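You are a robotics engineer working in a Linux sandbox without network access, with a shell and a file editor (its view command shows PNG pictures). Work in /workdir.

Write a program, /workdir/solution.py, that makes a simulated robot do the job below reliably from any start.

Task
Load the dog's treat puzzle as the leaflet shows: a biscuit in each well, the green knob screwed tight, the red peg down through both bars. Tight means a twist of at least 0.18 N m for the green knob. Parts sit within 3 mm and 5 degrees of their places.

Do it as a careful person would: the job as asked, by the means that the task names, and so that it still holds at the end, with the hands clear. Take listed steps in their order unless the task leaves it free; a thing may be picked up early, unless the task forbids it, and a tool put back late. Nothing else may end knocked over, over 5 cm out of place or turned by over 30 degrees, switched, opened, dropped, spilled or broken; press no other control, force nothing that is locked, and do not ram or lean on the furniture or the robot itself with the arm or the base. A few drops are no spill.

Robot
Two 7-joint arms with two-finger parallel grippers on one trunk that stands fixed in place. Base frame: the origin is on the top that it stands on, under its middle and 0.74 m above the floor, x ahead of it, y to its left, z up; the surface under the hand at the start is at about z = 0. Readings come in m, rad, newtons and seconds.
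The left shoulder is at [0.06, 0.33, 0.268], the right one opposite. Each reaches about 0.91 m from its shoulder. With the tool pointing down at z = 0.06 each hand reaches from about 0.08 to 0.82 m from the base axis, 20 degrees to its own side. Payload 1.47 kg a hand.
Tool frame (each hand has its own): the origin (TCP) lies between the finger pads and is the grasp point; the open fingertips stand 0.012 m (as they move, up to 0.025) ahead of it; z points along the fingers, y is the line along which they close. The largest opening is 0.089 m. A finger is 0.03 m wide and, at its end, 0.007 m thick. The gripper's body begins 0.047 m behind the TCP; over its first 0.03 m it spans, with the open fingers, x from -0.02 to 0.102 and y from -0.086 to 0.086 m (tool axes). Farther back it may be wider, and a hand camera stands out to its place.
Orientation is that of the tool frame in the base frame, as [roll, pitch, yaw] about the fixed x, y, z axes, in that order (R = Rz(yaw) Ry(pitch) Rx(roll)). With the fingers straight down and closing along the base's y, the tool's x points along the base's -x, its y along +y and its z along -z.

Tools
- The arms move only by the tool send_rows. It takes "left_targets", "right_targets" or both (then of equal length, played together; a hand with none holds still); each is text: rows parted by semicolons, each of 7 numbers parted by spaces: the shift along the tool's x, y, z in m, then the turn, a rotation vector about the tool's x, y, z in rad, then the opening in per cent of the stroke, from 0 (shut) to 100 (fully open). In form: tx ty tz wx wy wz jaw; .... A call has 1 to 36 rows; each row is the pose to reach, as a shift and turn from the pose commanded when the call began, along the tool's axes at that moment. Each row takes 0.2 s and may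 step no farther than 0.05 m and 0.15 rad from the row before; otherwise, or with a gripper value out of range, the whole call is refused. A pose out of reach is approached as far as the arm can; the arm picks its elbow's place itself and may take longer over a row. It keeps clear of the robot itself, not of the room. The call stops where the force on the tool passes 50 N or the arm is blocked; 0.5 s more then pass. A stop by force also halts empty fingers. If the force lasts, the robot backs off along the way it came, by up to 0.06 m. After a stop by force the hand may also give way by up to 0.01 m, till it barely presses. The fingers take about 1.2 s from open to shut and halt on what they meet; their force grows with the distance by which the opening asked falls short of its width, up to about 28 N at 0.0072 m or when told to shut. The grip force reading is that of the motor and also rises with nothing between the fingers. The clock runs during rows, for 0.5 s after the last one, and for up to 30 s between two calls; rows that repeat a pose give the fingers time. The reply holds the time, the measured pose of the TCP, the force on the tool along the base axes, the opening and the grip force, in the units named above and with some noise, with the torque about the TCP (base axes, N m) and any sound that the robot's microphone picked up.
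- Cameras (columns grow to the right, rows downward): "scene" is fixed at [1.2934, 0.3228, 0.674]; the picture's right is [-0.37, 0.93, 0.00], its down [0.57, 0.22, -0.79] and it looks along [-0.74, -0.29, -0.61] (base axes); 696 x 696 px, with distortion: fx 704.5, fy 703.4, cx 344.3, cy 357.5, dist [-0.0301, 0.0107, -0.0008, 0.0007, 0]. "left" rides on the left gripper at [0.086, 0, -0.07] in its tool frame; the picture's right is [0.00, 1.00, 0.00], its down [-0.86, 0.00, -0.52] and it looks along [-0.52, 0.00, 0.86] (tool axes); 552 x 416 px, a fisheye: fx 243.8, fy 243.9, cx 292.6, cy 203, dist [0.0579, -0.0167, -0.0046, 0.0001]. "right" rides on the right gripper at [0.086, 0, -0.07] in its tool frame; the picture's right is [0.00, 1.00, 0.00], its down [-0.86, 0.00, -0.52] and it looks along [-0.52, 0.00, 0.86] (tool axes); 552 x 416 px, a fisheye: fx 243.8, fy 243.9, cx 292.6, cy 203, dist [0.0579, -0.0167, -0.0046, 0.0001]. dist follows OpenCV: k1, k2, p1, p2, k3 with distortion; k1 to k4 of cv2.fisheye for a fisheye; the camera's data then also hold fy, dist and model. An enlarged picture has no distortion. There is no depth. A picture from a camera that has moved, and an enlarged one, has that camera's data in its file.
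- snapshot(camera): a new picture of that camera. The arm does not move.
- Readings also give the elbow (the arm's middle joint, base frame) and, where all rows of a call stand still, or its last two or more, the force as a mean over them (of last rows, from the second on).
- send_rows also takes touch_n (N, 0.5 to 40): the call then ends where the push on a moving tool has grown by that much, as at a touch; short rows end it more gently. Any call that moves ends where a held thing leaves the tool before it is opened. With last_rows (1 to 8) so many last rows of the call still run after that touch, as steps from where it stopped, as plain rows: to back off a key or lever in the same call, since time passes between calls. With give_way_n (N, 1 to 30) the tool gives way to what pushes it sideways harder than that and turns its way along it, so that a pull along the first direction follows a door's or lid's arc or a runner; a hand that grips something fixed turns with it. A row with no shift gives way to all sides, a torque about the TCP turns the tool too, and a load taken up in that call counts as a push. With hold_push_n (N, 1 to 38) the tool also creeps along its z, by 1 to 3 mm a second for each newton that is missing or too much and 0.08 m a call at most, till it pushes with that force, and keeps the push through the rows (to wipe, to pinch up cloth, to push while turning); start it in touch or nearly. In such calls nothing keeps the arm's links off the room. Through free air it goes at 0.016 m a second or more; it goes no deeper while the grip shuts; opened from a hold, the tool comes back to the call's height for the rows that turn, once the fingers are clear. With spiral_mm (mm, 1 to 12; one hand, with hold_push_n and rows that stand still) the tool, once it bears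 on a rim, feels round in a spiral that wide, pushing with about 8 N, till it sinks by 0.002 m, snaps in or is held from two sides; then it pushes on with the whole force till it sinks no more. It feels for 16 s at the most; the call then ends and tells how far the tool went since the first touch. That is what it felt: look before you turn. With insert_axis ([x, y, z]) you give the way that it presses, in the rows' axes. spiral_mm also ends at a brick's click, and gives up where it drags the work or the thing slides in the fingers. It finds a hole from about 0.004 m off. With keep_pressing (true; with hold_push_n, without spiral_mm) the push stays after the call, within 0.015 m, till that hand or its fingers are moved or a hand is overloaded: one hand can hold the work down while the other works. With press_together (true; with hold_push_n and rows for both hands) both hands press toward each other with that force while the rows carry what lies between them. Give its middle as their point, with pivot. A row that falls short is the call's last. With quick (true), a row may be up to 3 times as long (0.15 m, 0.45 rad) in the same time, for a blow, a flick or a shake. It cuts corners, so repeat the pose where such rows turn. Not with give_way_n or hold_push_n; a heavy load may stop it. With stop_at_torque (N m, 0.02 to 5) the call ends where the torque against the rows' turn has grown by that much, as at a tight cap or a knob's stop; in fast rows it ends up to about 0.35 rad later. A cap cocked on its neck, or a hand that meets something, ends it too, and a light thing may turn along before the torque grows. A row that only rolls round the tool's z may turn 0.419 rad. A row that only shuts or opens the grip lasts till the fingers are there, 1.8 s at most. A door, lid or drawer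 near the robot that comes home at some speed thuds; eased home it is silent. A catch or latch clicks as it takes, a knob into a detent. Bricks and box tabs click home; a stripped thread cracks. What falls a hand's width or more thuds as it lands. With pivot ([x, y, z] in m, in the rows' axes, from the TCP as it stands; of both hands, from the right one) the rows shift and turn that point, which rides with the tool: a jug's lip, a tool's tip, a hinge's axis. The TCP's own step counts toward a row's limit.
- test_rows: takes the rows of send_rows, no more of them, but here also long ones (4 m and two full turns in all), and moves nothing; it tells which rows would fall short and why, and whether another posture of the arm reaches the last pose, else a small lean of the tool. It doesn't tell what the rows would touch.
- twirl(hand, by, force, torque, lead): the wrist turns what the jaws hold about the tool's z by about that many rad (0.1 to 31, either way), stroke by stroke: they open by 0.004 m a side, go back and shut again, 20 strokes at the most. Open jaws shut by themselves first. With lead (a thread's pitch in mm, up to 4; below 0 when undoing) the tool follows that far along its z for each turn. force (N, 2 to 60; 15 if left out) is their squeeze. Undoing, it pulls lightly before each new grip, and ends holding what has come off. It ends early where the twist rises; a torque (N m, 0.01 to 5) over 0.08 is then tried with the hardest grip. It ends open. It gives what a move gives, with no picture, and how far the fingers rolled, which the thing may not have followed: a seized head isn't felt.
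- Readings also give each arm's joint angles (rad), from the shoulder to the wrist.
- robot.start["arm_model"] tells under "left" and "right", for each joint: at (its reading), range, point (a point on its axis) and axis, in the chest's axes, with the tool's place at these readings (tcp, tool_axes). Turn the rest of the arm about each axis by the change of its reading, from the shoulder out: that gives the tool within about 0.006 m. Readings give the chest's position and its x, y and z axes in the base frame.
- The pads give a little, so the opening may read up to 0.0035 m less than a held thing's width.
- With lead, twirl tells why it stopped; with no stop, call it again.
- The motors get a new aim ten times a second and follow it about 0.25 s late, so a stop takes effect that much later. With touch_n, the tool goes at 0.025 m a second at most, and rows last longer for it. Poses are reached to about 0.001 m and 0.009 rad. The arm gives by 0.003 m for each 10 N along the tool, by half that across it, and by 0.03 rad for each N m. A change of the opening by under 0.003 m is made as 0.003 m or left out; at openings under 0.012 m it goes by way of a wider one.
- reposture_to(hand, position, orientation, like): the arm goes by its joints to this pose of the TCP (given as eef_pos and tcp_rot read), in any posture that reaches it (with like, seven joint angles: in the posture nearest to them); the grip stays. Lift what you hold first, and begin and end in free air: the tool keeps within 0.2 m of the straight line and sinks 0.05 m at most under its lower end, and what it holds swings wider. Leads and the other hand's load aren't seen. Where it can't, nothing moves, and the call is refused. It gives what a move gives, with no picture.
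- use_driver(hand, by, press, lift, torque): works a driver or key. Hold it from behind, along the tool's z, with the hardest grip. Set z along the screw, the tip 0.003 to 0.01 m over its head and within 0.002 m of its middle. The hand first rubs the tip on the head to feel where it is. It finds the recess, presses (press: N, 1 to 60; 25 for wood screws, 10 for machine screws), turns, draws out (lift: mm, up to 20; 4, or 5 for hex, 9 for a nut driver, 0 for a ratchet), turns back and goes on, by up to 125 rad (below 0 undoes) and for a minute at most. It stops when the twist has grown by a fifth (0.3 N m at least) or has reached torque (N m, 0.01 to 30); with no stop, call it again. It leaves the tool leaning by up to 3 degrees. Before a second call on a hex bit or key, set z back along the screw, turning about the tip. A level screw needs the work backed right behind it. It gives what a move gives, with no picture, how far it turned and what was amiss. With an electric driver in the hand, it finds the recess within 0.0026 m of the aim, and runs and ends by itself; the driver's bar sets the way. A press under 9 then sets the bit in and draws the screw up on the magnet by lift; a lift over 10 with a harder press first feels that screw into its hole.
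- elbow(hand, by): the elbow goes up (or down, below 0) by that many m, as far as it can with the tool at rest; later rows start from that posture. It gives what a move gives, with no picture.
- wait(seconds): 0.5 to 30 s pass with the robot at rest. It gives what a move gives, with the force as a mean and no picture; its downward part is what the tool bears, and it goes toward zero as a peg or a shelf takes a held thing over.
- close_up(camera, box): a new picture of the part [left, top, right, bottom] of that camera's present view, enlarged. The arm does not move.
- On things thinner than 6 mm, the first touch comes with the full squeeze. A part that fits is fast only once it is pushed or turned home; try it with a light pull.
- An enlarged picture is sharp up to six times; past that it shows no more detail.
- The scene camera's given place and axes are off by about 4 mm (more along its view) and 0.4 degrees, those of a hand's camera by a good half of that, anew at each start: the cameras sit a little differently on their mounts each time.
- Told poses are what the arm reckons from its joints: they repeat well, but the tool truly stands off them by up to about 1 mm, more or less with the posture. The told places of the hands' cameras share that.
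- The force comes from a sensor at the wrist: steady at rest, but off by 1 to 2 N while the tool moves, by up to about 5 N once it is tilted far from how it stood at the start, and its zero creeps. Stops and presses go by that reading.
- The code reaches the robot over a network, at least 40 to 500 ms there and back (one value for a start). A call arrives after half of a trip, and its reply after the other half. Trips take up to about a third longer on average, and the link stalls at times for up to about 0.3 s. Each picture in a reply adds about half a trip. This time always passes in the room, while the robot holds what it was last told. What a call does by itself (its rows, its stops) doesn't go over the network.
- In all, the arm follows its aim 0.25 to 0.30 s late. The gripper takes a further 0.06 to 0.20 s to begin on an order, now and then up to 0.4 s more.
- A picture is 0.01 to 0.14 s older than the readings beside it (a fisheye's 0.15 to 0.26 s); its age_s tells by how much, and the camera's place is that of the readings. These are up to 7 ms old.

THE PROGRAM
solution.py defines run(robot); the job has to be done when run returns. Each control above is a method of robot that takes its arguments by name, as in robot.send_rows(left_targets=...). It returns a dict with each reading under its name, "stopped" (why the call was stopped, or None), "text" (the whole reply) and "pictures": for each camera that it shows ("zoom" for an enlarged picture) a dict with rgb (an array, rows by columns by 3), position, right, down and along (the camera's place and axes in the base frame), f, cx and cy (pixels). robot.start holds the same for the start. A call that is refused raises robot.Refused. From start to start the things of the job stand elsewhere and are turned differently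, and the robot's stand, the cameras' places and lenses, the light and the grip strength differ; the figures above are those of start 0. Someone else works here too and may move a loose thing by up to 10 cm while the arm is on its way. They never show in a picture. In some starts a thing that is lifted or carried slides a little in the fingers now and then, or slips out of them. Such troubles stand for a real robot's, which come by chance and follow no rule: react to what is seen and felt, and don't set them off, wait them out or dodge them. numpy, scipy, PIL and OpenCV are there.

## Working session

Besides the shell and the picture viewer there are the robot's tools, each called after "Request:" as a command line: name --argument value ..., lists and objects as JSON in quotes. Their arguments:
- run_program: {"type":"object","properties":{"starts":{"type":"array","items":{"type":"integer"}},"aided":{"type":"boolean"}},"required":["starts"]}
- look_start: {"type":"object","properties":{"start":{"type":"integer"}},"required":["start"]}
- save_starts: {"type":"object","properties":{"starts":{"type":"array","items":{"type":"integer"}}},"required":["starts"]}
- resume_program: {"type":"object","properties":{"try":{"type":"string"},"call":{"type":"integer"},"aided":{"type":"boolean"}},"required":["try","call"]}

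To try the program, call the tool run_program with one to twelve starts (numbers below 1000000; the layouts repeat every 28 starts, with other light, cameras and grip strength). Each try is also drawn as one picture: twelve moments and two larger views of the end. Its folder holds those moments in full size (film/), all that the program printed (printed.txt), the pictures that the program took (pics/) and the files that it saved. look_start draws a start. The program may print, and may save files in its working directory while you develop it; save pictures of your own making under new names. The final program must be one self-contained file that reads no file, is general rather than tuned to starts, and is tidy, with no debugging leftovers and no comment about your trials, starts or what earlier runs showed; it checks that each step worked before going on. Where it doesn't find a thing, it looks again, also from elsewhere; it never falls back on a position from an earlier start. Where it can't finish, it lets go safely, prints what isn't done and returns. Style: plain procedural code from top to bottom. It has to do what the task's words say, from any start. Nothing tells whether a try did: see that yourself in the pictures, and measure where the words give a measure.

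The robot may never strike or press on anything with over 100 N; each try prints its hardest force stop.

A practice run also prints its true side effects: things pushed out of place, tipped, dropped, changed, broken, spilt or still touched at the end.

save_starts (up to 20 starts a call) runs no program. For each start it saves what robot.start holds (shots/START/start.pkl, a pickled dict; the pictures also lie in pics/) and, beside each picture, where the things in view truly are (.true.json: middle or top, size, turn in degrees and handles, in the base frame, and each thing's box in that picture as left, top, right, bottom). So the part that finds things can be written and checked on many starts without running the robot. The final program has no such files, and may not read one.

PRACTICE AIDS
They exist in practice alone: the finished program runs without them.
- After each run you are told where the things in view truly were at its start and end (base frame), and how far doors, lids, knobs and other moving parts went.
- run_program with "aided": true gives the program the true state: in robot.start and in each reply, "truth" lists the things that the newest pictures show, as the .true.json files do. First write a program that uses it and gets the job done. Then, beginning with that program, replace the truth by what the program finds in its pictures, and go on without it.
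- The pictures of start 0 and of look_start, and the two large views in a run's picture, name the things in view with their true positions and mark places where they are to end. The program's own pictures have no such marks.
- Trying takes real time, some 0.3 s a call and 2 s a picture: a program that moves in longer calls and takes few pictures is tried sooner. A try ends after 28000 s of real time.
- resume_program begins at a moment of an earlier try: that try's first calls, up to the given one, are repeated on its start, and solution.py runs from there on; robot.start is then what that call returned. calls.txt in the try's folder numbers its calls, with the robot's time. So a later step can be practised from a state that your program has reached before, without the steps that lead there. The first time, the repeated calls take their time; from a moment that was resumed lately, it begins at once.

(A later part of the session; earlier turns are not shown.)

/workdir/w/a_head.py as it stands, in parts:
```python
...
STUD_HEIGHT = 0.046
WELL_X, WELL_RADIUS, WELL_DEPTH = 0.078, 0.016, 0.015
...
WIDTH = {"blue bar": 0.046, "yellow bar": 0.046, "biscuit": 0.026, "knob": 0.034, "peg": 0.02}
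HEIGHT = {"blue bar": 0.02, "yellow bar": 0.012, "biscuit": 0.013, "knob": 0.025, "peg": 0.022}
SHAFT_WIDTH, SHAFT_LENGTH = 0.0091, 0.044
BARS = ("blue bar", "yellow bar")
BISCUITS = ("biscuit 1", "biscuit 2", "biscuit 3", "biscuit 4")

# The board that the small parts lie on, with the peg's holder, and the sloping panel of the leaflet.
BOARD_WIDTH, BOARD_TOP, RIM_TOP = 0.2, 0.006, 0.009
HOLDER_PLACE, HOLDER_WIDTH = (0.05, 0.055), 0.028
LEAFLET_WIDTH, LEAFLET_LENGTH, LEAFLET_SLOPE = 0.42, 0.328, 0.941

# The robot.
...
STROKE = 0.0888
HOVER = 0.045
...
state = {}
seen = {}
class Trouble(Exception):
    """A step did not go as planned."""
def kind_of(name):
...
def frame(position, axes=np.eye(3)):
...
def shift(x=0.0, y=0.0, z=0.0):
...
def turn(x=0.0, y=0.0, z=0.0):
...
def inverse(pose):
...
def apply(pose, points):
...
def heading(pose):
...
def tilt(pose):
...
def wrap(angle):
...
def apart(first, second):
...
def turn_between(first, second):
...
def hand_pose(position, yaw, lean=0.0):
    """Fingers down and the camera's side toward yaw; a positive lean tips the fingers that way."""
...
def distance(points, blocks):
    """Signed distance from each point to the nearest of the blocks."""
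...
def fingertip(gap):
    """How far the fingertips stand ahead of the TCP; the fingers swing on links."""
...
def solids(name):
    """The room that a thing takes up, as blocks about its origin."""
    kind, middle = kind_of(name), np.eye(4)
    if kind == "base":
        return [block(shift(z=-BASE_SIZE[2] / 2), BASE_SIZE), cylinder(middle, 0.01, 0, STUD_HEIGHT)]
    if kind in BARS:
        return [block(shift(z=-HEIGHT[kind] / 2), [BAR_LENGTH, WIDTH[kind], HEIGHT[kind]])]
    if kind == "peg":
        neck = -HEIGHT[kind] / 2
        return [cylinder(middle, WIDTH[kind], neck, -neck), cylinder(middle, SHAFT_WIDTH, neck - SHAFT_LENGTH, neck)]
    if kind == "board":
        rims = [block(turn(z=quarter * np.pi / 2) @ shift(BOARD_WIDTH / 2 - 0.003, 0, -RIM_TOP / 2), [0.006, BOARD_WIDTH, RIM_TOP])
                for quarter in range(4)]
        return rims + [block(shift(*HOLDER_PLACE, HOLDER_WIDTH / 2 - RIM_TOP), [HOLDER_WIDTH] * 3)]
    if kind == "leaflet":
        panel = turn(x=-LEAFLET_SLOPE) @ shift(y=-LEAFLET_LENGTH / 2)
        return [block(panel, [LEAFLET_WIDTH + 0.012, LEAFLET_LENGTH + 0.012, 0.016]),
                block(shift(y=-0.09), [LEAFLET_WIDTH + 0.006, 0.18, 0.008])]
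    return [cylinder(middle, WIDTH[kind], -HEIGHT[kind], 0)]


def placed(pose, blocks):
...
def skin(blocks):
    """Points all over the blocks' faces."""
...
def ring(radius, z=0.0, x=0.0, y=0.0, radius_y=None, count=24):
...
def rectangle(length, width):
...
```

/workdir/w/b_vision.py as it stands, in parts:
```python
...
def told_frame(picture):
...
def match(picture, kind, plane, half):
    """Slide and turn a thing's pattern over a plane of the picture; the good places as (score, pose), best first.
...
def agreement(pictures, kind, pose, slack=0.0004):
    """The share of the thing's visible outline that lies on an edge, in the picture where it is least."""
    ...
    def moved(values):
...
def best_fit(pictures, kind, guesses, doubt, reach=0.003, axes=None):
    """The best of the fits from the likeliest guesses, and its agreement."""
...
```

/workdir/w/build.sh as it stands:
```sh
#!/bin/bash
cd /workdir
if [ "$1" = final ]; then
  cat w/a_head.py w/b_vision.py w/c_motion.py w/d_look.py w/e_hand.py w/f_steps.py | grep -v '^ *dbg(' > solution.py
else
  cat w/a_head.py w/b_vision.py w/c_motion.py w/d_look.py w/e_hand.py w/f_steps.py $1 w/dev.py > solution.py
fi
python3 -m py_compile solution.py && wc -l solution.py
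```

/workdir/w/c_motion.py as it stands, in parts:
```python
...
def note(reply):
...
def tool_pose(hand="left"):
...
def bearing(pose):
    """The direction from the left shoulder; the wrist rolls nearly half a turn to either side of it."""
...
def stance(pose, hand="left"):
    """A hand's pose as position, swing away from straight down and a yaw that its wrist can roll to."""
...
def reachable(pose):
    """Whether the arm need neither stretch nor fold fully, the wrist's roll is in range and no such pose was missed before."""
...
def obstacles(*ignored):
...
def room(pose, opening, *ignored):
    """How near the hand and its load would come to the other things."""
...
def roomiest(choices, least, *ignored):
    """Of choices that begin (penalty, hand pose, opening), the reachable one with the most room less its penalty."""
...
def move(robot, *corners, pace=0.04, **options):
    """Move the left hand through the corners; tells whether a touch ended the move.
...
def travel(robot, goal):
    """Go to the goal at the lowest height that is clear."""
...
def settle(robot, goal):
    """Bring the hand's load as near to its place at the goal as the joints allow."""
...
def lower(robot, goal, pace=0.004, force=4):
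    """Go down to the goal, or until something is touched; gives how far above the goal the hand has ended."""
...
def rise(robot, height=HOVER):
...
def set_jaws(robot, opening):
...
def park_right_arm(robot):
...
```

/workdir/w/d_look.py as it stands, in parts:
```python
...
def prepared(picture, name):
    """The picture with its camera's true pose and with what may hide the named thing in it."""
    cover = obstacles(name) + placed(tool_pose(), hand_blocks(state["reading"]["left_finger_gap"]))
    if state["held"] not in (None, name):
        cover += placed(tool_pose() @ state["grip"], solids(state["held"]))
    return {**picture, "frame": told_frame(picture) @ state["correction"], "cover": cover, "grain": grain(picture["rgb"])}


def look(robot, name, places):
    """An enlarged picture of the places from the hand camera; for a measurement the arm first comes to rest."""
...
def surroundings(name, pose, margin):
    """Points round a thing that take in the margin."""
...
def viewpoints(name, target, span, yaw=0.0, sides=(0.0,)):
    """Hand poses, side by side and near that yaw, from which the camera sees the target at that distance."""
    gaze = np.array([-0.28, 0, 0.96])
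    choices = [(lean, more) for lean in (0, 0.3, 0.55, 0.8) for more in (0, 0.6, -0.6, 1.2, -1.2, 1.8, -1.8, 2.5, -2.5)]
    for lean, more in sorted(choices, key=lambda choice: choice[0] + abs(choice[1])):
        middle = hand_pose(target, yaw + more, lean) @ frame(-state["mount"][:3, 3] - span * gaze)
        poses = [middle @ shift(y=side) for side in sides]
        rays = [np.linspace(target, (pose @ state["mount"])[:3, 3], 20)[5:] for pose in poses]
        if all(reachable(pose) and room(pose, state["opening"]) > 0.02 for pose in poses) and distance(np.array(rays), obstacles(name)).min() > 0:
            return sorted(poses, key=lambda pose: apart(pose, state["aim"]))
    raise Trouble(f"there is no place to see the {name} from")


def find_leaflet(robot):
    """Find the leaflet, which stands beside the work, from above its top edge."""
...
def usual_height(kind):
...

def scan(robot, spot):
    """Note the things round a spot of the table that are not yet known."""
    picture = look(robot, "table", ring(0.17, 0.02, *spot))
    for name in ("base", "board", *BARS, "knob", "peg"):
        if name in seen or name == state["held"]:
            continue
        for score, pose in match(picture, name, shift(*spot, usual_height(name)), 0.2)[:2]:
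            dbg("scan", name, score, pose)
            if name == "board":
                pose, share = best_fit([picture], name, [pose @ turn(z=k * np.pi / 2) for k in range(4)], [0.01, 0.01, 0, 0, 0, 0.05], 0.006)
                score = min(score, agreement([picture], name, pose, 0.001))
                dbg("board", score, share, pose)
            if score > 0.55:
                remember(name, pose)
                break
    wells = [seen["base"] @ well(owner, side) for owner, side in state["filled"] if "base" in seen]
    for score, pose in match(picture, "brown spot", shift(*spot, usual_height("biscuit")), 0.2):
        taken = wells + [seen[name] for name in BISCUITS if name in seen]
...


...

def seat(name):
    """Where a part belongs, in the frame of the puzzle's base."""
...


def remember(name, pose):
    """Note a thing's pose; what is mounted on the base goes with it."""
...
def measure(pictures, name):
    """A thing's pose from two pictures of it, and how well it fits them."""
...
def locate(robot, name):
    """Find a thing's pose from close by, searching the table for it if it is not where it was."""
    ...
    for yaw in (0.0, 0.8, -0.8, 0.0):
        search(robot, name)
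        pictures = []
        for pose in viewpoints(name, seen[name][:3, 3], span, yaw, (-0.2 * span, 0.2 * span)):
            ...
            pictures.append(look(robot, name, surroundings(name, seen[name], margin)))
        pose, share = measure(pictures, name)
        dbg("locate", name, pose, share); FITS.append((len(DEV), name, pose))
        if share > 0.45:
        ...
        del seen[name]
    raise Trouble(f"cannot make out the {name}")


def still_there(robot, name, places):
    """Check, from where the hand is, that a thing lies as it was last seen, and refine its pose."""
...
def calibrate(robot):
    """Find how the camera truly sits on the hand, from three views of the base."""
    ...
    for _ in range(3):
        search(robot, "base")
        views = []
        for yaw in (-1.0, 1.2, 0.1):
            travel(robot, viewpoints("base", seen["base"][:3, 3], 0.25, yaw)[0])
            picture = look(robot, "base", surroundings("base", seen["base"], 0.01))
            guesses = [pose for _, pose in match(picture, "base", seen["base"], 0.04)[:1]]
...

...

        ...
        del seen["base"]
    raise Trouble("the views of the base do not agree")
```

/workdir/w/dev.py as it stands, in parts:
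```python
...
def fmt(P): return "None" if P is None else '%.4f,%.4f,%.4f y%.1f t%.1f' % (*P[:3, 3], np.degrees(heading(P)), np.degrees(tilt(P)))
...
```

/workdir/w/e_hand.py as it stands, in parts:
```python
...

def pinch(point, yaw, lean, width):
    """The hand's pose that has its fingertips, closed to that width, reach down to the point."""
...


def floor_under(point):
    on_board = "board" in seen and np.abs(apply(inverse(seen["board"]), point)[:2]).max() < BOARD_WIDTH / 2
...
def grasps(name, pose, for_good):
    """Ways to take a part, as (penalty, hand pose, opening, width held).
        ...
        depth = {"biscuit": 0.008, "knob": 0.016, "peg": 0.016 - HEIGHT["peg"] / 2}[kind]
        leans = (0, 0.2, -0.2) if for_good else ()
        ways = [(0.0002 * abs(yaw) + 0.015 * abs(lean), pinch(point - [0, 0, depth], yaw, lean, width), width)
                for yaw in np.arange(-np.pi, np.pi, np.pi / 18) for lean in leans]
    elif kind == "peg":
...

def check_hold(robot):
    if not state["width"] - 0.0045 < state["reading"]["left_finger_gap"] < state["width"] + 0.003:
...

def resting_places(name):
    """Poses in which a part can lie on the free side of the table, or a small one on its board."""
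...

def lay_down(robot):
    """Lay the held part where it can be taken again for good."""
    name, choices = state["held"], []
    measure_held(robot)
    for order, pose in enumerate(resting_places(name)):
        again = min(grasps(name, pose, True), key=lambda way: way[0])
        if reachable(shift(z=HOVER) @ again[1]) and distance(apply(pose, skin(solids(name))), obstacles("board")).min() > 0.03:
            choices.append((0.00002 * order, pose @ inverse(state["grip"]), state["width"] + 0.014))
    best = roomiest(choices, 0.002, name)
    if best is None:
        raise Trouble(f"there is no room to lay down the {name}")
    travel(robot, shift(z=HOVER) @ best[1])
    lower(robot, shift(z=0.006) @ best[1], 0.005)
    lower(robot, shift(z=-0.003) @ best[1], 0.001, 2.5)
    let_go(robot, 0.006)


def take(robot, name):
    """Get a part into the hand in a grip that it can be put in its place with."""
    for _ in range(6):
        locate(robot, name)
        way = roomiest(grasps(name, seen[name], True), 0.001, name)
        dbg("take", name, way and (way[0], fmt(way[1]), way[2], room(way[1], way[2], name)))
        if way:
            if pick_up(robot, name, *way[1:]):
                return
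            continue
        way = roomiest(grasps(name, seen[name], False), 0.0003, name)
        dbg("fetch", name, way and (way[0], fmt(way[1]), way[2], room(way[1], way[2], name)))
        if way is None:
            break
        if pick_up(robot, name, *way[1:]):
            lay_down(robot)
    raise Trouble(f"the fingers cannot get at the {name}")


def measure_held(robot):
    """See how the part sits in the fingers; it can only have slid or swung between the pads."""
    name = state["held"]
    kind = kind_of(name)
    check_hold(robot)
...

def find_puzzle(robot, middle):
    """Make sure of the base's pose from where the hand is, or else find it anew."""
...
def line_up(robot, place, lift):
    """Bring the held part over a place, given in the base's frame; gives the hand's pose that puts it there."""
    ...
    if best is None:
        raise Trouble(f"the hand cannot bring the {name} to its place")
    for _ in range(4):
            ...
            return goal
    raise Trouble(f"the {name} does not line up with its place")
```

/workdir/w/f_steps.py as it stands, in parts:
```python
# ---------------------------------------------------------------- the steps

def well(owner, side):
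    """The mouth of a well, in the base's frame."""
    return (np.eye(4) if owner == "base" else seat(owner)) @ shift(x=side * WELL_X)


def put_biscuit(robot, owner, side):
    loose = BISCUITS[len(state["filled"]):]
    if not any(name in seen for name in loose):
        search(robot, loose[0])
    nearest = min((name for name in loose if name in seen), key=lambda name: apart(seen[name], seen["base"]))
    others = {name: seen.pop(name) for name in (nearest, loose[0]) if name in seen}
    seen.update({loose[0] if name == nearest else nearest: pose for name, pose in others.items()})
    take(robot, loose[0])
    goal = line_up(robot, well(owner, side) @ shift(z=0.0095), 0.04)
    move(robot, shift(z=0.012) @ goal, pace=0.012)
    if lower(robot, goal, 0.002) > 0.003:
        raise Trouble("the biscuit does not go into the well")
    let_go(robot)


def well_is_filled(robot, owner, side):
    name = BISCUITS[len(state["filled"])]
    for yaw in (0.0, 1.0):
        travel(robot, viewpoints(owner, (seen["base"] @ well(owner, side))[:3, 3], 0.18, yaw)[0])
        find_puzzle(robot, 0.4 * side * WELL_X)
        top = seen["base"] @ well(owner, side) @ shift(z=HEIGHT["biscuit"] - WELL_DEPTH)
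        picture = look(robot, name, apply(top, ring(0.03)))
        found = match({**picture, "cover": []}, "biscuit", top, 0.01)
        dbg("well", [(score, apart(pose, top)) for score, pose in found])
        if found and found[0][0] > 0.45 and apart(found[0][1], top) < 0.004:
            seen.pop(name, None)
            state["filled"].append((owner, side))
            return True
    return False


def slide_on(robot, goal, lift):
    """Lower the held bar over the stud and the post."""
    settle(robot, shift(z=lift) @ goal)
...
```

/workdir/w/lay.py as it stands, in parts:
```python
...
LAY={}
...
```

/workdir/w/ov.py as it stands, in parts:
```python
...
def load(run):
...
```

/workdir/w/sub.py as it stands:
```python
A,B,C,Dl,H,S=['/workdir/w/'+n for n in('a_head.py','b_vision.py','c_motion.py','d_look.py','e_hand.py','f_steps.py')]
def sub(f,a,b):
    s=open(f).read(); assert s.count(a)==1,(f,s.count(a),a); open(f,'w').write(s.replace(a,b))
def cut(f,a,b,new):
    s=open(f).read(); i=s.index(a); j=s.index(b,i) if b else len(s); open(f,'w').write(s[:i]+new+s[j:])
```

```bash
cd /workdir/w; cp -r /workdir/w /tmp/w_017; python3 - <<'E'
from sub import *
# ---- head
sub(A,'''HOLDER_PLACE, HOLDER_WIDTH = (0.05, 0.055), 0.028
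''','''HOLDER_PLACE, HOLDER_WIDTH = (0.05, 0.055), 0.028
TRAY_LENGTH = 0.25
''')
sub(A,'''# The board that the small parts lie on, with the peg's holder, and the sloping panel of the leaflet.''',
'''# The board for the small parts with the peg's holder, the longer tray for the bars, and the leaflet's sloping panel.''')
sub(A,'''    if kind == "board":
        return [rectangle(BOARD_WIDTH, BOARD_WIDTH)], "grey", 0.002, 0.006, np.pi / 2
''','''    if kind == "board":
        return [rectangle(BOARD_WIDTH, BOARD_WIDTH)], "grey", 0.002, 0.006, np.pi / 2
    if kind == "tray":
        return [rectangle(TRAY_LENGTH, BOARD_WIDTH)], "grey", 0.002, 0.006, np.pi
''')
# ---- looking
cut(Dl,'def scan(robot, spot):','def seat(name):','''def raised(picture, pose, height):
    """Where the puzzle is in the line of sight to a place, what is seen there lies on top of the puzzle."""
    ray = np.linspace(picture["frame"][:3, 3], pose[:3, 3], 200)
    blocks = [piece for name in ("base", *state["mounted"]) if name in seen for piece in placed(seen[name], solids(name))]
    hits = ray[distance(ray, blocks) < 0]
    return frame(ray[np.abs(ray[:, 2] - hits[0, 2] - height).argmin()], pose[:3, :3]) if len(hits) else pose


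def scan(robot, spot):
    """Note the things round a spot of the table that are not yet known."""
    picture = look(robot, "table", ring(0.17, 0.02, *spot))
    for name in ("base", "board", *BARS, "knob", "peg"):
        if name in seen or name == state["held"]:
            continue
        for score, pose in match(picture, name, shift(*spot, usual_height(name)), 0.2)[:2]:
            dbg("scan", name, score, pose)
            if name == "board":
                if any(other > score - 0.05 for other, _ in match(picture, "tray", pose, 0.05)):
                    continue
                pose, _ = best_fit([picture], name, [pose @ turn(z=k * np.pi / 2) for k in range(4)], [0.01, 0.01, 0, 0, 0, 0.05], 0.006)
                score = min(score, agreement([picture], name, pose, 0.001))
                dbg("board", score, pose, [s for s, _ in match(picture, "tray", pose, 0.05)])
            if score > 0.55:
                remember(name, pose if name in ("base", "board") else raised(picture, pose, HEIGHT[name]))
                break
    wells = [seen["base"] @ well(owner, side) for owner, side in state["filled"] if "base" in seen]
    for score, pose in match(picture, "brown spot", shift(*spot, usual_height("biscuit")), 0.2):
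        pose = raised(picture, pose, HEIGHT["biscuit"])
        taken = wells + [seen[name] for name in BISCUITS if name in seen]
        free = [name for name in BISCUITS[len(state["filled"]):] if name not in seen and name != state["held"]]
        if 0.45 < score < 1.7 and free and all(np.linalg.norm((pose - other)[:2, 3]) > 0.024 for other in taken):
            dots = match(look(robot, "table", apply(pose, ring(0.035))), "biscuit", pose, 0.01)
            dbg("scan", free[0], score, pose, [d[0] for d in dots])
            if dots and dots[0][0] > 0.4:
                seen[free[0]] = dots[0][1]


def search(robot, *names):
    """Look over the table until the named things are found; if need be, twice more from other sides."""
    for yaw, offset in ((0.0, 0.0), (-1.0, 0.05), (1.0, -0.05)):
        spots = [np.array(spot) + offset for spot in
                 ((0.25, 0.15), (0.27, 0.0), (0.25, -0.15), (0.56, -0.01), (0.56, 0.2), (0.84, 0.0), (0.8, 0.2))]
        while spots and not all(name in seen for name in names):
            spots.sort(key=lambda spot: np.linalg.norm(spot - state["aim"][:2, 3]))
            spot = spots.pop(0)
            for pose in viewpoints("table", [*spot, 0.02], 0.34, yaw):
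                travel(robot, pose)
                scan(robot, spot)
    return all(name in seen for name in names)


''')
sub(Dl,'''    raise Trouble(f"there is no place to see the {name} from")''','''    return []''')
sub(Dl,'''    cover = obstacles(name) + placed(''','''    ignored = ("base", *state["mounted"]) if name == "table" else (name,)
    cover = obstacles(*ignored) + placed(''')
sub(Dl,'''        search(robot, name)
        pictures = []''','''        if not search(robot, name):
            break
        pictures = []''')
sub(Dl,'''        pose, share = measure(pictures, name)
''','''        pose, share = measure(pictures, name) if pictures else (None, 0)
''')
sub(Dl,'''    raise Trouble(f"cannot make out the {name}")''','''    raise Trouble(f"cannot find the {kind_of(name)}")''')
sub(Dl,'''        search(robot, "base")
        views = []
        for yaw in (-1.0, 1.2, 0.1):
            travel(robot, viewpoints("base", seen["base"][:3, 3], 0.25, yaw)[0])
''','''        if not search(robot, "base"):
            break
        views = []
        for hand in [hand for yaw in (-1.0, 1.2, 0.1) for hand in viewpoints("base", seen["base"][:3, 3], 0.25, yaw)]:
            travel(robot, hand)
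''')
sub(Dl,'''    raise Trouble("the views of the base do not agree")''','''    raise Trouble("cannot find the base of the puzzle")''')
# ---- hand
cut(H,'def check_hold(robot):','def resting_places','''def gripping():
    """Whether something keeps the fingers from closing as far as they were told to."""
    return state["reading"]["left_finger_gap"] > state["opening"] + 0.0012


def check_hold():
    if not gripping() or abs(state["reading"]["left_finger_gap"] - state["width"]) > 0.0045:
        raise Trouble(f"the fingers do not hold the {kind_of(state['held'])} as they should")


def reach_round(robot, name, hand, opening):
    """Bring the open fingers round a part, unless a last look shows that it has been moved."""
    planned = seen[name]
    state["opening"] = opening
    travel(robot, shift(z=HOVER) @ hand)
    if not still_there(robot, name, surroundings(name, planned, 0.012)):
        return False
    hand = seen[name] @ inverse(planned) @ hand
    move(robot, shift(z=HOVER - 0.01) @ hand)
    if lower(robot, hand) > 0.003:
        raise Trouble(f"the fingers meet something on the way to the {kind_of(name)}")
    return True


def pick_up(robot, name, width):
    """Close the fingers on a part and lift it; a biscuit would break in the full squeeze."""
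    opening = state["opening"]
    gap = set_jaws(robot, width - 0.004 if name in BISCUITS else max(width - 0.012, 0))
    if not gripping() or abs(gap - width) > 0.0045:
        set_jaws(robot, opening)
        raise Trouble(f"the fingers miss the {kind_of(name)}")
    grip = inverse(tool_pose()) @ seen.pop(name)
    if name in BARS:
        grip = turn(z=-np.arcsin(grip[1, 0] * np.sign(grip[0, 0]))) @ grip
    state.update(held=name, width=width, grip=shift(y=-grip[1, 3]) @ grip)
    if name in state["mounted"]:
        state["mounted"].remove(name)
    rise(robot, 0.06)
    check_hold()


def release(robot, play=0.004):
    """Open the fingers a little and lift them clear."""
    set_jaws(robot, state["reading"]["left_finger_gap"] + 2 * play)
    if state["held"]:
        seen[state["held"]] = tool_pose() @ state["grip"]
    state["held"] = None
    rise(robot)


''')
cut(H,'def lay_down(robot):','def find_puzzle','''def lay_down(robot):
    """Lay the held part where it can be taken again for good, or else anywhere that is free."""
    name, choices = state["held"], []
    margin = 0.006 if measure_held(robot) else HOVER
    for order, pose in enumerate(resting_places(name)):
        again = min(grasps(name, pose, True), key=lambda way: way[0])
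        if reachable(shift(z=HOVER) @ again[1]) and distance(apply(pose, skin(solids(name))), obstacles("board")).min() > 0.03:
            choices.append((0.00002 * order, pose @ inverse(state["grip"]), state["width"] + 0.014))
    best = roomiest(choices, 0.002, name)
    if best is None:
        best, margin = (0, hand_pose([0.55, 0.24, 0], 0)), 0.12
    travel(robot, shift(z=HOVER + margin) @ best[1])
    if lower(robot, shift(z=margin) @ best[1], 0.005) < 0.003:
        lower(robot, shift(z=-0.003) @ best[1], 0.001, 2.5)
    release(robot, 0.006)


def take(robot, name):
    """Get a part into the hand in a grip that it can be put in its place with."""
    for _ in range(6):
        locate(robot, name)
        good = roomiest(grasps(name, seen[name], True), 0.001, name)
        way = good or roomiest(grasps(name, seen[name], False), 0.0003, name)
        dbg("take" if good else "fetch", name, way and (way[0], fmt(way[1]), way[2], room(way[1], way[2], name)))
        if way is None:
            break
        _, hand, opening, width = way
        if reach_round(robot, name, hand, opening):
            pick_up(robot, name, width)
            if good:
                return
            lay_down(robot)
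    raise Trouble(f"the fingers cannot get at the {kind_of(name)}")


def measure_held(robot):
    """See how the part sits in the fingers, if that can be made out; it can only have slid or swung between the pads."""
    name = state["held"]
    kind = kind_of(name)
    guess = tool_pose() @ state["grip"]
    places = apply(guess, ring(0.055) * [1.6, 0.8, 0]) if kind in BARS else surroundings(name, guess, 0.008)
    picture = look(robot, name, places)
    hand = tool_pose()
    guesses = [hand @ state["grip"]]
    for wider in (False, True):
        if wider:
            steps = np.arange(-3, 4) * (0.0012 if kind == "biscuit" else 0.003)
            guesses = [hand @ shift(x, 0, z) @ turn(y=swing) @ state["grip"] for x in steps for z in steps[2:] for swing in (0, -0.15, 0.15)]
        pose, share = best_fit([picture], kind, guesses, [0.003, 0.0005, 0.002, 0.01, 0.05, 0.01], 0.001 if kind == "biscuit" else 0.003, hand)
        dbg("held", name, share, "slid", np.round((inverse(hand) @ pose - state["grip"])[:3, 3] * 1000, 2), "swung", np.round(turn_between(np.eye(4), inverse(hand) @ pose @ inverse(state["grip"])), 3)); FITS.append((len(DEV), name, pose))
        if share > (0.45 if wider else 0.65):
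            state["grip"] = inverse(hand) @ pose
            return True
    return False


''')
sub(H,'''        measure_held(robot)
        find_puzzle''','''        check_hold()
        if not measure_held(robot):
            raise Trouble(f"cannot see how the {kind_of(name)} sits in the fingers")
        find_puzzle''')
sub(H,'''f"the hand cannot bring the {name} to its place"''','''f"the hand cannot bring the {kind_of(name)} to its place"''')
sub(H,'''    raise Trouble(f"the {name} does not line up with its place")
''','''    raise Trouble(f"the {kind_of(name)} does not line up with its place")


def feel_in(robot, goal, lift, entry, force):
    """Lower the held part from lift to entry above the goal; where it is stopped, try again a little to each side."""
    for x, y, _ in [(0, 0, 0), *ring(0.0012, count=4), *ring(0.0024, count=6)]:
        trial = shift(x, y) @ goal
        settle(robot, shift(z=lift + 0.003) @ trial)
        left = lower(robot, shift(z=entry) @ trial, 0.002, force)
        dbg("feel", x, y, left)
        if left < 0.0015:
            return trial
        if not measure_held(robot):
            break
    raise Trouble(f"the {state['held']} does not go into its place")
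''')
open(S,'w').write('''# ---------------------------------------------------------------- the steps

def well(owner, side):
    """The mouth of a well, in the base's frame."""
    return (np.eye(4) if owner == "base" else seat(owner)) @ shift(x=side * WELL_X)


def put_biscuit(robot, owner, side):
    loose = BISCUITS[len(state["filled"]):]
    known = sorted((seen.pop(name) for name in loose if name in seen), key=lambda pose: apart(pose, state["aim"]))
    seen.update(zip(loose, known))
    take(robot, loose[0])
    goal = line_up(robot, well(owner, side) @ shift(z=0.0095), 0.04)
    move(robot, shift(z=0.012) @ goal, pace=0.012)
    if lower(robot, goal, 0.002) > 0.003:
        raise Trouble("the biscuit does not go into the well")
    release(robot)


def well_is_filled(robot, owner, side):
    name = BISCUITS[len(state["filled"])]
    for yaw in (0.0, 1.0):
        for hand in viewpoints(owner, (seen["base"] @ well(owner, side))[:3, 3], 0.18, yaw):
            travel(robot, hand)
        find_puzzle(robot, 0.4 * side * WELL_X)
        top = seen["base"] @ well(owner, side) @ shift(z=HEIGHT["biscuit"] - WELL_DEPTH)
        picture = look(robot, name, apply(top, ring(0.03)))
        found = match({**picture, "cover": []}, "biscuit", top, 0.01)
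        dbg("well", [(score, apart(pose, top)) for score, pose in found])
        if found and found[0][0] > 0.45 and apart(found[0][1], top) < 0.004:
            seen.pop(name, None)
            state["filled"].append((owner, side))
            return True
    return False


def is_over_seat(name, height):
    """Whether a part was last seen upright at its seat, or up to that much above it."""
    if name not in seen or "base" not in seen:
        return False
    off = inverse(seen["base"] @ seat(name)) @ seen[name]
    return np.hypot(*off[:2, 3]) < 0.0025 and -0.002 < off[2, 3] < height and tilt(off) < (0.3 if name == "peg" else 0.07)


def skew(name):
    """How far a bar is turned against the base."""
    return abs(wrap(heading(seen[name]) - heading(seen["base"])))


def is_seated(robot, name):
    """Whether a look from close by shows the part on its seat."""
    if name in state["mounted"]:
        state["mounted"].remove(name)
    locate(robot, name)
    find_puzzle(robot, 0.0)
    dbg("seated", name, inverse(seen["base"] @ seat(name)) @ seen[name])
    if is_over_seat(name, 0.002) and (name not in BARS or skew(name) < 0.02):
        state["mounted"].append(name)
    return name in state["mounted"]


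def square_bars(robot):
    """Pinch the ends of the mounted bars, which turns them in line with the base."""
    locate(robot, "base")
    far = np.sign(np.cos(heading(seen["base"]) - bearing(seen["base"])))
    hand = seen["base"] @ pinch([far * WELL_X, 0, 0.008], 0.0 if far > 0 else np.pi, 0, WIDTH["blue bar"])
    state["opening"] = STROKE
    travel(robot, shift(z=HOVER) @ hand)
    if lower(robot, hand) < 0.003:
        set_jaws(robot, WIDTH["blue bar"] - 0.004)
    release(robot)


def put_bar(robot, name):
    if is_over_seat(name, 0.002) and skew(name) < 0.2:
        square_bars(robot)
        return
    take(robot, name)
    lift = STUD_HEIGHT - seat(name)[2, 3] + HEIGHT[name]
    goal = feel_in(robot, line_up(robot, seat(name), lift + 0.014), lift, 0.004, 8)
    settle(robot, shift(z=0.003) @ goal)
    lower(robot, shift(z=-0.002) @ goal, 0.001)
    release(robot)


def put_knob(robot):
    """Set the knob on the stud, unless it is on it already, and screw it tight."""
    state["tight"] = False
    if is_over_seat("knob", 0.01):
        way = roomiest(grasps("knob", seen["knob"], True)[:72], 0.001, "knob")
        if way is None or not reach_round(robot, "knob", *way[1:3]):
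            raise Trouble("the fingers cannot get at the knob")
    else:
        take(robot, "knob")
        lift = STUD_HEIGHT + HEIGHT["knob"] - seat("knob")[2, 3]
        goal = feel_in(robot, line_up(robot, seat("knob"), lift + 0.015), lift, 0.0105, 3)
        dbg("knob left", lower(robot, goal, 0.001, 3))
        seen["knob"], state["held"] = tool_pose() @ state["grip"], None
    for _ in range(5):
        reply = note(robot.twirl(hand="left", by=31, force=20, torque=KNOB_TORQUE, lead=THREAD_PITCH))
        dbg("twirl", reply["fingers rolled"], reply["strokes"], reply["stopped"], reply.get("heard"))
        if reply["stopped"]:
            state["tight"] = "rose to the torque" in reply["stopped"]
            break
    state["aim"] = tool_pose()
    release(robot, 0.001)


def knob_is_tight(robot):
    return is_seated(robot, "knob") and state["tight"]


def put_peg(robot):
    """Put the peg through the bars, or press it home if it stands in its hole already."""
    if is_over_seat("peg", 0.012):
        hand = pinch(apply(seen["base"] @ seat("peg"), [0, 0, HEIGHT["peg"] / 2]), heading(seen["base"]) + np.pi, 0, 0)
        state["opening"] = 0.0
        travel(robot, shift(z=0.03) @ hand)
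        lower(robot, shift(z=-0.006) @ hand, 0.001, 20)
        rise(robot)
        return
    if state["peg_tried"] or not is_seated(robot, "yellow bar"):
        square_bars(robot)
        if not is_seated(robot, "yellow bar"):
            raise Trouble("the bars are not in line with the base")
    take(robot, "peg")
    goal = line_up(robot, seat("peg"), SHAFT_LENGTH + 0.015)
    state["peg_tried"] = True
    feel_in(robot, goal, SHAFT_LENGTH, 0.002 + 0.008 * np.sin(tilt(goal)), 6)
    release(robot, 0.003)


def recover(robot):
    """After trouble, back off and free the hand."""
    for _ in range(3):
        state["aim"] = tool_pose()
        if state["held"] and not gripping():
            state["held"] = None
        try:
            rise(robot, 0.06)
            if state["held"]:
                lay_down(robot)
            return
        except (Trouble, robot.Refused) as trouble:
            print(f"While backing off: {trouble}")
            dbg("TROUBLE in recover", trouble)


def carry_out(robot, action, check, *details):
    """Do a step until its check shows that it has worked; tells whether it has."""
    for step in 5 * (action, check):
        try:
            if step(robot, *details):
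                return True
        except (Trouble, robot.Refused) as trouble:
            print(f"Trouble: {trouble}")
            dbg("TROUBLE", trouble)
            recover(robot)
    return False


def survey(robot):
    """Make room, find the things and calibrate the camera."""
    park_right_arm(robot)
    rise(robot, 0.34 - state["aim"][2, 3])
    find_leaflet(robot)
    calibrate(robot)
    search(robot, "board", "knob", "peg", *BARS, *BISCUITS)


def base_is_known(robot):
    return "base" in seen


STEPS = [
    ("find the puzzle", survey, base_is_known),
    ("a biscuit in the base's first well", put_biscuit, well_is_filled, "base", -1),
    ("a biscuit in the base's second well", put_biscuit, well_is_filled, "base", 1),
    ("the blue bar on the post", put_bar, is_seated, "blue bar"),
    ("a biscuit in the blue bar's first well", put_biscuit, well_is_filled, "blue bar", -1),
    ("a biscuit in the blue bar's second well", put_biscuit, well_is_filled, "blue bar", 1),
    ("the yellow bar on the post", put_bar, is_seated, "yellow bar"),
    ("the knob screwed tight", put_knob, knob_is_tight),
    ("the peg through both bars", put_peg, lambda robot: is_seated(robot, "peg")),
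]


def run(robot):
    note(robot.start)
    lens = robot.start["pictures"]["left"]
    seen.clear()
    state.update(aim=tool_pose(), opening=STROKE, held=None, grip=np.eye(4), filled=[], mounted=[], missed=[], tight=False,
                 peg_tried=False, lens=lens, mount=inverse(tool_pose()) @ told_frame(lens), correction=np.eye(4))
    work(robot, STEPS)


def work(robot, steps):
    while steps and carry_out(robot, *steps[0][1:]):
        dbg("DONE", steps[0][0])
        steps = steps[1:]
    recover(robot)
    print("Not done: " + "; ".join(step[0] for step in steps) if steps else "The puzzle is loaded.")
''')
sub(A,'''BARS = ("blue bar", "yellow bar")
''','''THREAD_PITCH, KNOB_TORQUE = 1.25, 0.3
BARS = ("blue bar", "yellow bar")
''')
E
sed -i 's/dbg("knob left", lower(robot, goal, 0.001, 3))/lower(robot, goal, 0.001, 3)/' f_steps.py
cat > t8.py <<'E'
"""offline planner test on the true layouts"""
import sys
exec(''.join(open(f'/workdir/w/{n}.py').read() for n in('a_head','b_vision','c_motion','d_look','e_hand')))
from lay import LAY
import pickle,time
def dbg(*a): pass
S=pickle.load(open('/workdir/shots/1/start.pkl','rb')); note(S); lens=S['pictures']['left']
state.update(aim=tool_pose(), opening=0.04, held=None, grip=np.eye(4), filled=[], mounted=[], missed=[], lens=lens, mount=inverse(tool_pose()) @ told_frame(lens), correction=np.eye(4))
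def setup(s):
    seen.clear(); k=0
    for t in LAY[s]:
        n=t['name']; c=np.array(t['centre']); Y=turn(z=np.radians(t.get('yaw') or 0))
        if 'base' in n: seen['base']=shift(c[0],c[1],0.038)@Y
        elif n in BARS: seen[n]=frame(c+[0,0,HEIGHT[n]/2])@Y
        elif 'dog bis' in n: seen[BISCUITS[k]]=frame(c+[0,0,0.0062])@Y; k+=1
        elif 'knob' in n and 'green' in n: seen['knob']=frame(c+[0,0,0.012])
        elif 'leaflet' in n: seen['leaflet']=shift(c[0],c[1])@Y@turn(z=np.pi)@shift(y=0.0965)
        elif n=='biscuit board': seen['board']=shift(c[0],c[1],0.009)@Y
        elif 'red peg' in n and not t.get('tilt'): seen['peg']=frame(c+[0,0,0.022])
if __name__=='__main__':
  for s in ([int(a) for a in sys.argv[1:]] or LAY):
    if s==12: continue
    setup(s); out=[]
    for n in [n for n in seen if n in BISCUITS or n in('knob','peg')]:
        V=viewpoints(n,seen[n][:3,3],0.18,0,(-0.036,0.036)); w=roomiest(grasps(n,seen[n],True),0.001,n)
        r=w and room(w[1],w[2],n)
        if not V or not w or r<0.006 or tilt(w[1])>0.1 or tilt(V[0])>0.1:
            out.append('%s(%.0f,%.0f) V%s G%s'%(n[:4],*seen[n][:2,3]*1000,V and 'y%.0f t%.0f'%(np.degrees(stance(V[0])[6]),np.degrees(tilt(V[0]))),w and 'y%.0f t%.0f r%.1f'%(np.degrees(stance(w[1])[6]),np.degrees(tilt(w[1])),r*1000)))
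    print(s,'; '.join(out),flush=True)
E
time python3 t8.py
```

```text
0 bisc(240,5) Vy0 t0 Gy-40 t0 r3.2
1 bisc(146,74) Vy-143 t46 Gy-0 t11 r46.7
2 bisc(123,29) Vy-143 t46 Gy-0 t0 r12.6
3 bisc(151,195) Vy-143 t46 GNone
4 bisc(157,161) Vy-143 t46 GNone
5 bisc(117,-4) Vy-217 t17 Gy-0 t0 r6.0
6 bisc(229,1) Vy-0 t0 Gy-10 t0 r3.2
7 bisc(168,141) Vy-143 t46 GNone; bisc(139,91) Vy-143 t46 Gy-10 t11 r9.6; bisc(142,-37) Vy-143 t17 Gy-0 t0 r32.7
8 bisc(105,14) Vy-217 t32 Gy-0 t11 r15.9
9 bisc(243,91) Vy-0 t0 Gy-0 t0 r3.2; bisc(270,-96) Vy0 t0 Gy-90 t11 r3.6; bisc(133,33) Vy-143 t46 Gy-0 t0 r23.1
10 bisc(123,61) Vy-143 t46 Gy-0 t0 r23.5
11 bisc(280,256) Vy69 t32 Gy-0 t11 r98.8
13 bisc(144,116) Vy-143 t46 Gy-30 t11 r39.0
14 bisc(173,217) Vy-143 t32 GNone; bisc(286,-206) Vy-0 t17 Gy20 t0 r7.1
43 bisc(228,10) Vy-0 t0 Gy-90 t0 r3.8
16 bisc(128,8) Vy-143 t32 Gy-0 t0 r17.0; bisc(194,39) Vy-0 t0 Gy-0 t11 r3.6
17 bisc(132,26) Vy-143 t46 Gy-0 t0 r21.2
18 
19 bisc(144,-23) Vy-143 t17 Gy-0 t0 r33.1; bisc(127,90) Vy-143 t46 Gy-10 t11 r56.1
20 bisc(357,-101) Vy0 t0 Gy90 t0 r5.0; bisc(139,7) Vy-143 t17 Gy-0 t0 r28.0
21 bisc(118,17) Vy-143 t46 Gy-0 t0 r7.1; bisc(296,-196) Vy0 t17 Gy20 t0 r11.8
22 bisc(237,46) Vy0 t0 Gy-0 t0 r5.9
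23 
24 bisc(154,109) V[] Gy-20 t11 r31.8
25 
26 bisc(317,-209) Vy0 t17 Gy10 t11 r10.7
27 bisc(133,115) Vy-143 t46 Gy-40 t11 r46.4
real	0m11.949s
user	0m11.932s
sys	0m0.102s
```

```bash
cd /workdir/w; python3 - <<'E'
from sub import *
cut(H,'def pinch(','def floor_under','''def pinch(point, yaw, lean, width, edge=0.016):
    """The hand's pose in which the fingertips, closed to that width, reach down to the point, with their low corner that far from it."""
    hand = hand_pose(np.add(point, [0, 0, edge * abs(np.sin(lean))]), yaw, lean)
    return hand @ shift(np.sign(lean) * (0.016 - edge), 0, -fingertip(width))


''')
sub(H,'''        leans = (0, 0.2, -0.2) if for_good else ()
        ways = [(0.0002 * abs(yaw) + 0.015 * abs(lean), pinch(point - [0, 0, depth], yaw, lean, width), width)
''','''        leans, edge = ((0, 0.2, -0.2), 0.016) if for_good else ((0.35, -0.35, 0.5, -0.5, 0.65, -0.65), 0.008)
        low = point - [0, 0, depth if for_good else depth + 0.003]
        ways = [(0.0002 * abs(yaw) + 0.015 * abs(lean), pinch(low, yaw, lean, width, edge), width)
''')
sub(Dl,'''for lean in (0, 0.3, 0.55, 0.8) for more''','''for lean in (0, 0.3, -0.25, 0.55, -0.5, 0.8) for more''')
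sub(Dl,'''key=lambda choice: choice[0] + abs(choice[1])''','''key=lambda choice: abs(choice[0] - 0.1) + abs(choice[1])''')
sub('/workdir/w/t8.py','''w=roomiest(grasps(n,seen[n],True),0.001,n)''','''w=roomiest(grasps(n,seen[n],True),0.001,n) or roomiest(grasps(n,seen[n],False),0.001,n)''')
E
python3 t8.py; python3 - <<'E'
import pickle
D=pickle.load(open('/workdir/runs/017_start1/dev.pkl','rb'))
for i,c in enumerate(D['calls'][:34]):
    r=c[2]
    if c[0]=='send_rows': print(i,r['left_eef_pos'],r['left_tcp_rot'],r['left_joint angles'],r['left_elbow'],'out of reach' in r['text'])
E
```

```text
0 bisc(170,71) Vy-0 t14 Gy-0 t0 r24.0; bisc(240,5) Vy0 t0 Gy-40 t0 r3.2
1 bisc(146,74) Vy0 t14 Gy-0 t11 r46.7
2 bisc(123,29) Vy0 t14 Gy-0 t0 r12.6
3 bisc(151,195) Vy-0 t29 Gy-20 t29 r32.2
4 bisc(157,161) Vy0 t29 Gy-30 t20 r45.9
5 bisc(117,-4) Vy0 t29 Gy-0 t0 r6.0
6 bisc(229,1) Vy-0 t0 Gy-10 t0 r3.2
7 bisc(168,141) Vy0 t29 Gy-10 t20 r10.1; bisc(139,91) Vy0 t29 Gy-10 t11 r9.6; bisc(142,-37) Vy0 t14 Gy-0 t0 r32.7
8 bisc(105,14) Vy0 t29 Gy-0 t11 r15.9
9 bisc(243,91) Vy-0 t0 Gy-0 t0 r3.2; bisc(270,-96) Vy0 t0 Gy-90 t11 r3.6; bisc(133,33) Vy0 t14 Gy-0 t0 r23.1
10 bisc(123,61) Vy0 t14 Gy-0 t0 r23.5
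11 bisc(280,256) Vy0 t14 Gy-0 t11 r98.8
13 bisc(144,116) Vy0 t29 Gy-30 t11 r39.0
14 bisc(173,217) Vy0 t29 Gy-10 t29 r52.6; bisc(286,-206) Vy-0 t17 Gy20 t0 r7.1
43 bisc(228,10) Vy-0 t0 Gy-90 t0 r3.8; bisc(148,19) Vy0 t14 Gy-0 t0 r37.0
16 bisc(128,8) Vy0 t14 Gy-0 t0 r17.0; bisc(194,39) Vy-0 t0 Gy-0 t11 r3.6
17 bisc(132,26) Vy0 t14 Gy-0 t0 r21.2
18 bisc(159,7) Vy0 t14 Gy-0 t0 r35.0
19 bisc(144,-23) Vy0 t14 Gy-0 t0 r33.1; bisc(127,90) Vy0 t29 Gy-10 t11 r56.1
20 bisc(357,-101) Vy0 t0 Gy90 t0 r5.0; bisc(139,7) Vy0 t14 Gy-0 t0 r28.0
21 bisc(118,17) Vy-0 t29 Gy-0 t0 r7.1; bisc(296,-196) Vy0 t17 Gy20 t0 r11.8
22 bisc(237,46) Vy0 t0 Gy-0 t0 r5.9
23 
24 bisc(154,109) Vy0 t29 Gy-20 t11 r31.8
25 
26 bisc(317,-209) Vy0 t17 Gy10 t11 r10.7; bisc(154,-89) Vy0 t14 Gy-0 t0 r40.0
27 bisc(133,115) Vy-0 t29 Gy-40 t11 r46.4
0 [0.2468, 0.1035, 0.0638] [3.138, -0.801, -2.498] [-1.103, 0.695, 1.422, 2.658, 0.002, 0.813, -2.059] [0.1929, 0.479, 0.4881] False
3 [0.2034, 0.1626, 0.0624] [-3.14, -0.799, -2.498] [-1.52, 0.682, 1.609, 2.852, -0.08, 0.878, -2.129] [0.122, 0.51, 0.497] False
6 [0.1509, 0.0744, 0.0786] [-3.138, 0.203, 0.0] [-1.574, 0.372, 2.649, 2.852, 0.009, 0.714, 1.103] [0.085, 0.3928, 0.5579] False
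9 [0.2461, 0.1043, 0.0593] [-3.137, -0.799, -2.505] [-1.159, 1.011, 1.391, 2.646, -0.429, 0.866, -1.738] [0.2091, 0.5411, 0.416] False
12 [0.2026, 0.1627, 0.0601] [-3.137, -0.798, -2.5] [-1.518, 0.988, 1.484, 2.834, -0.478, 0.955, -1.824] [0.125, 0.574, 0.4249] False
15 [0.2605, 0.1495, 0.2763] [-3.141, 0.004, 0.004] [-1.92, 0.792, 2.784, 2.51, -0.255, 1.398, 1.012] [0.0179, 0.4999, 0.5089] False
18 [0.2413, 0.1704, 0.1165] [3.079, -0.272, -2.754] [-1.351, 1.22, 1.923, 2.735, -0.831, 1.393, -1.41] [0.1672, 0.582, 0.3861] False
19 [0.2392, 0.1719, 0.104] [-3.138, -0.304, -2.988] [-1.332, 1.274, 1.859, 2.74, -0.885, 1.412, -1.618] [0.1741, 0.5861, 0.368] False
22 [0.251, 0.1007, 0.1034] [3.138, -0.303, -2.986] [-1.004, 1.168, 1.763, 2.585, -0.883, 1.295, -1.494] [0.2462, 0.5261, 0.3918] False
25 [0.1862, 0.1254, 0.0774] [-3.141, 0.194, -0.17] [-1.443, 0.6, 2.244, 2.89, -0.436, 0.855, 1.08] [0.1181, 0.4621, 0.5283] False
28 [0.1865, 0.1264, 0.0675] [-3.14, 0.195, -0.173] [-1.424, 0.56, 2.21, 2.899, -0.44, 0.808, 1.066] [0.1211, 0.4519, 0.533] False
29 [0.1869, 0.126, 0.0323] [-3.142, 0.199, -0.173] [-1.311, 0.384, 2.08, 2.922, -0.375, 0.613, 0.984] [0.126, 0.4009, 0.5491] False
30 [0.1869, 0.126, 0.0324] [-3.142, 0.199, -0.173] [-1.312, 0.384, 2.08, 2.922, -0.375, 0.613, 0.984] [0.1259, 0.4022, 0.549] False
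31 [0.187, 0.1261, 0.0927] [3.14, 0.199, -0.175] [-1.461, 0.654, 2.276, 2.869, -0.429, 0.932, 1.084] [0.1159, 0.476, 0.5211] False
32 [0.5068, 0.012, 0.1262] [-3.124, 0.189, -0.068] [-0.105, 0.693, 0.897, 1.627, -0.449, 1.253, 0.826] [0.275, 0.311, 0.4731] False
```

```bash
cd /workdir; w/build.sh
```

```text
1248 solution.py
```

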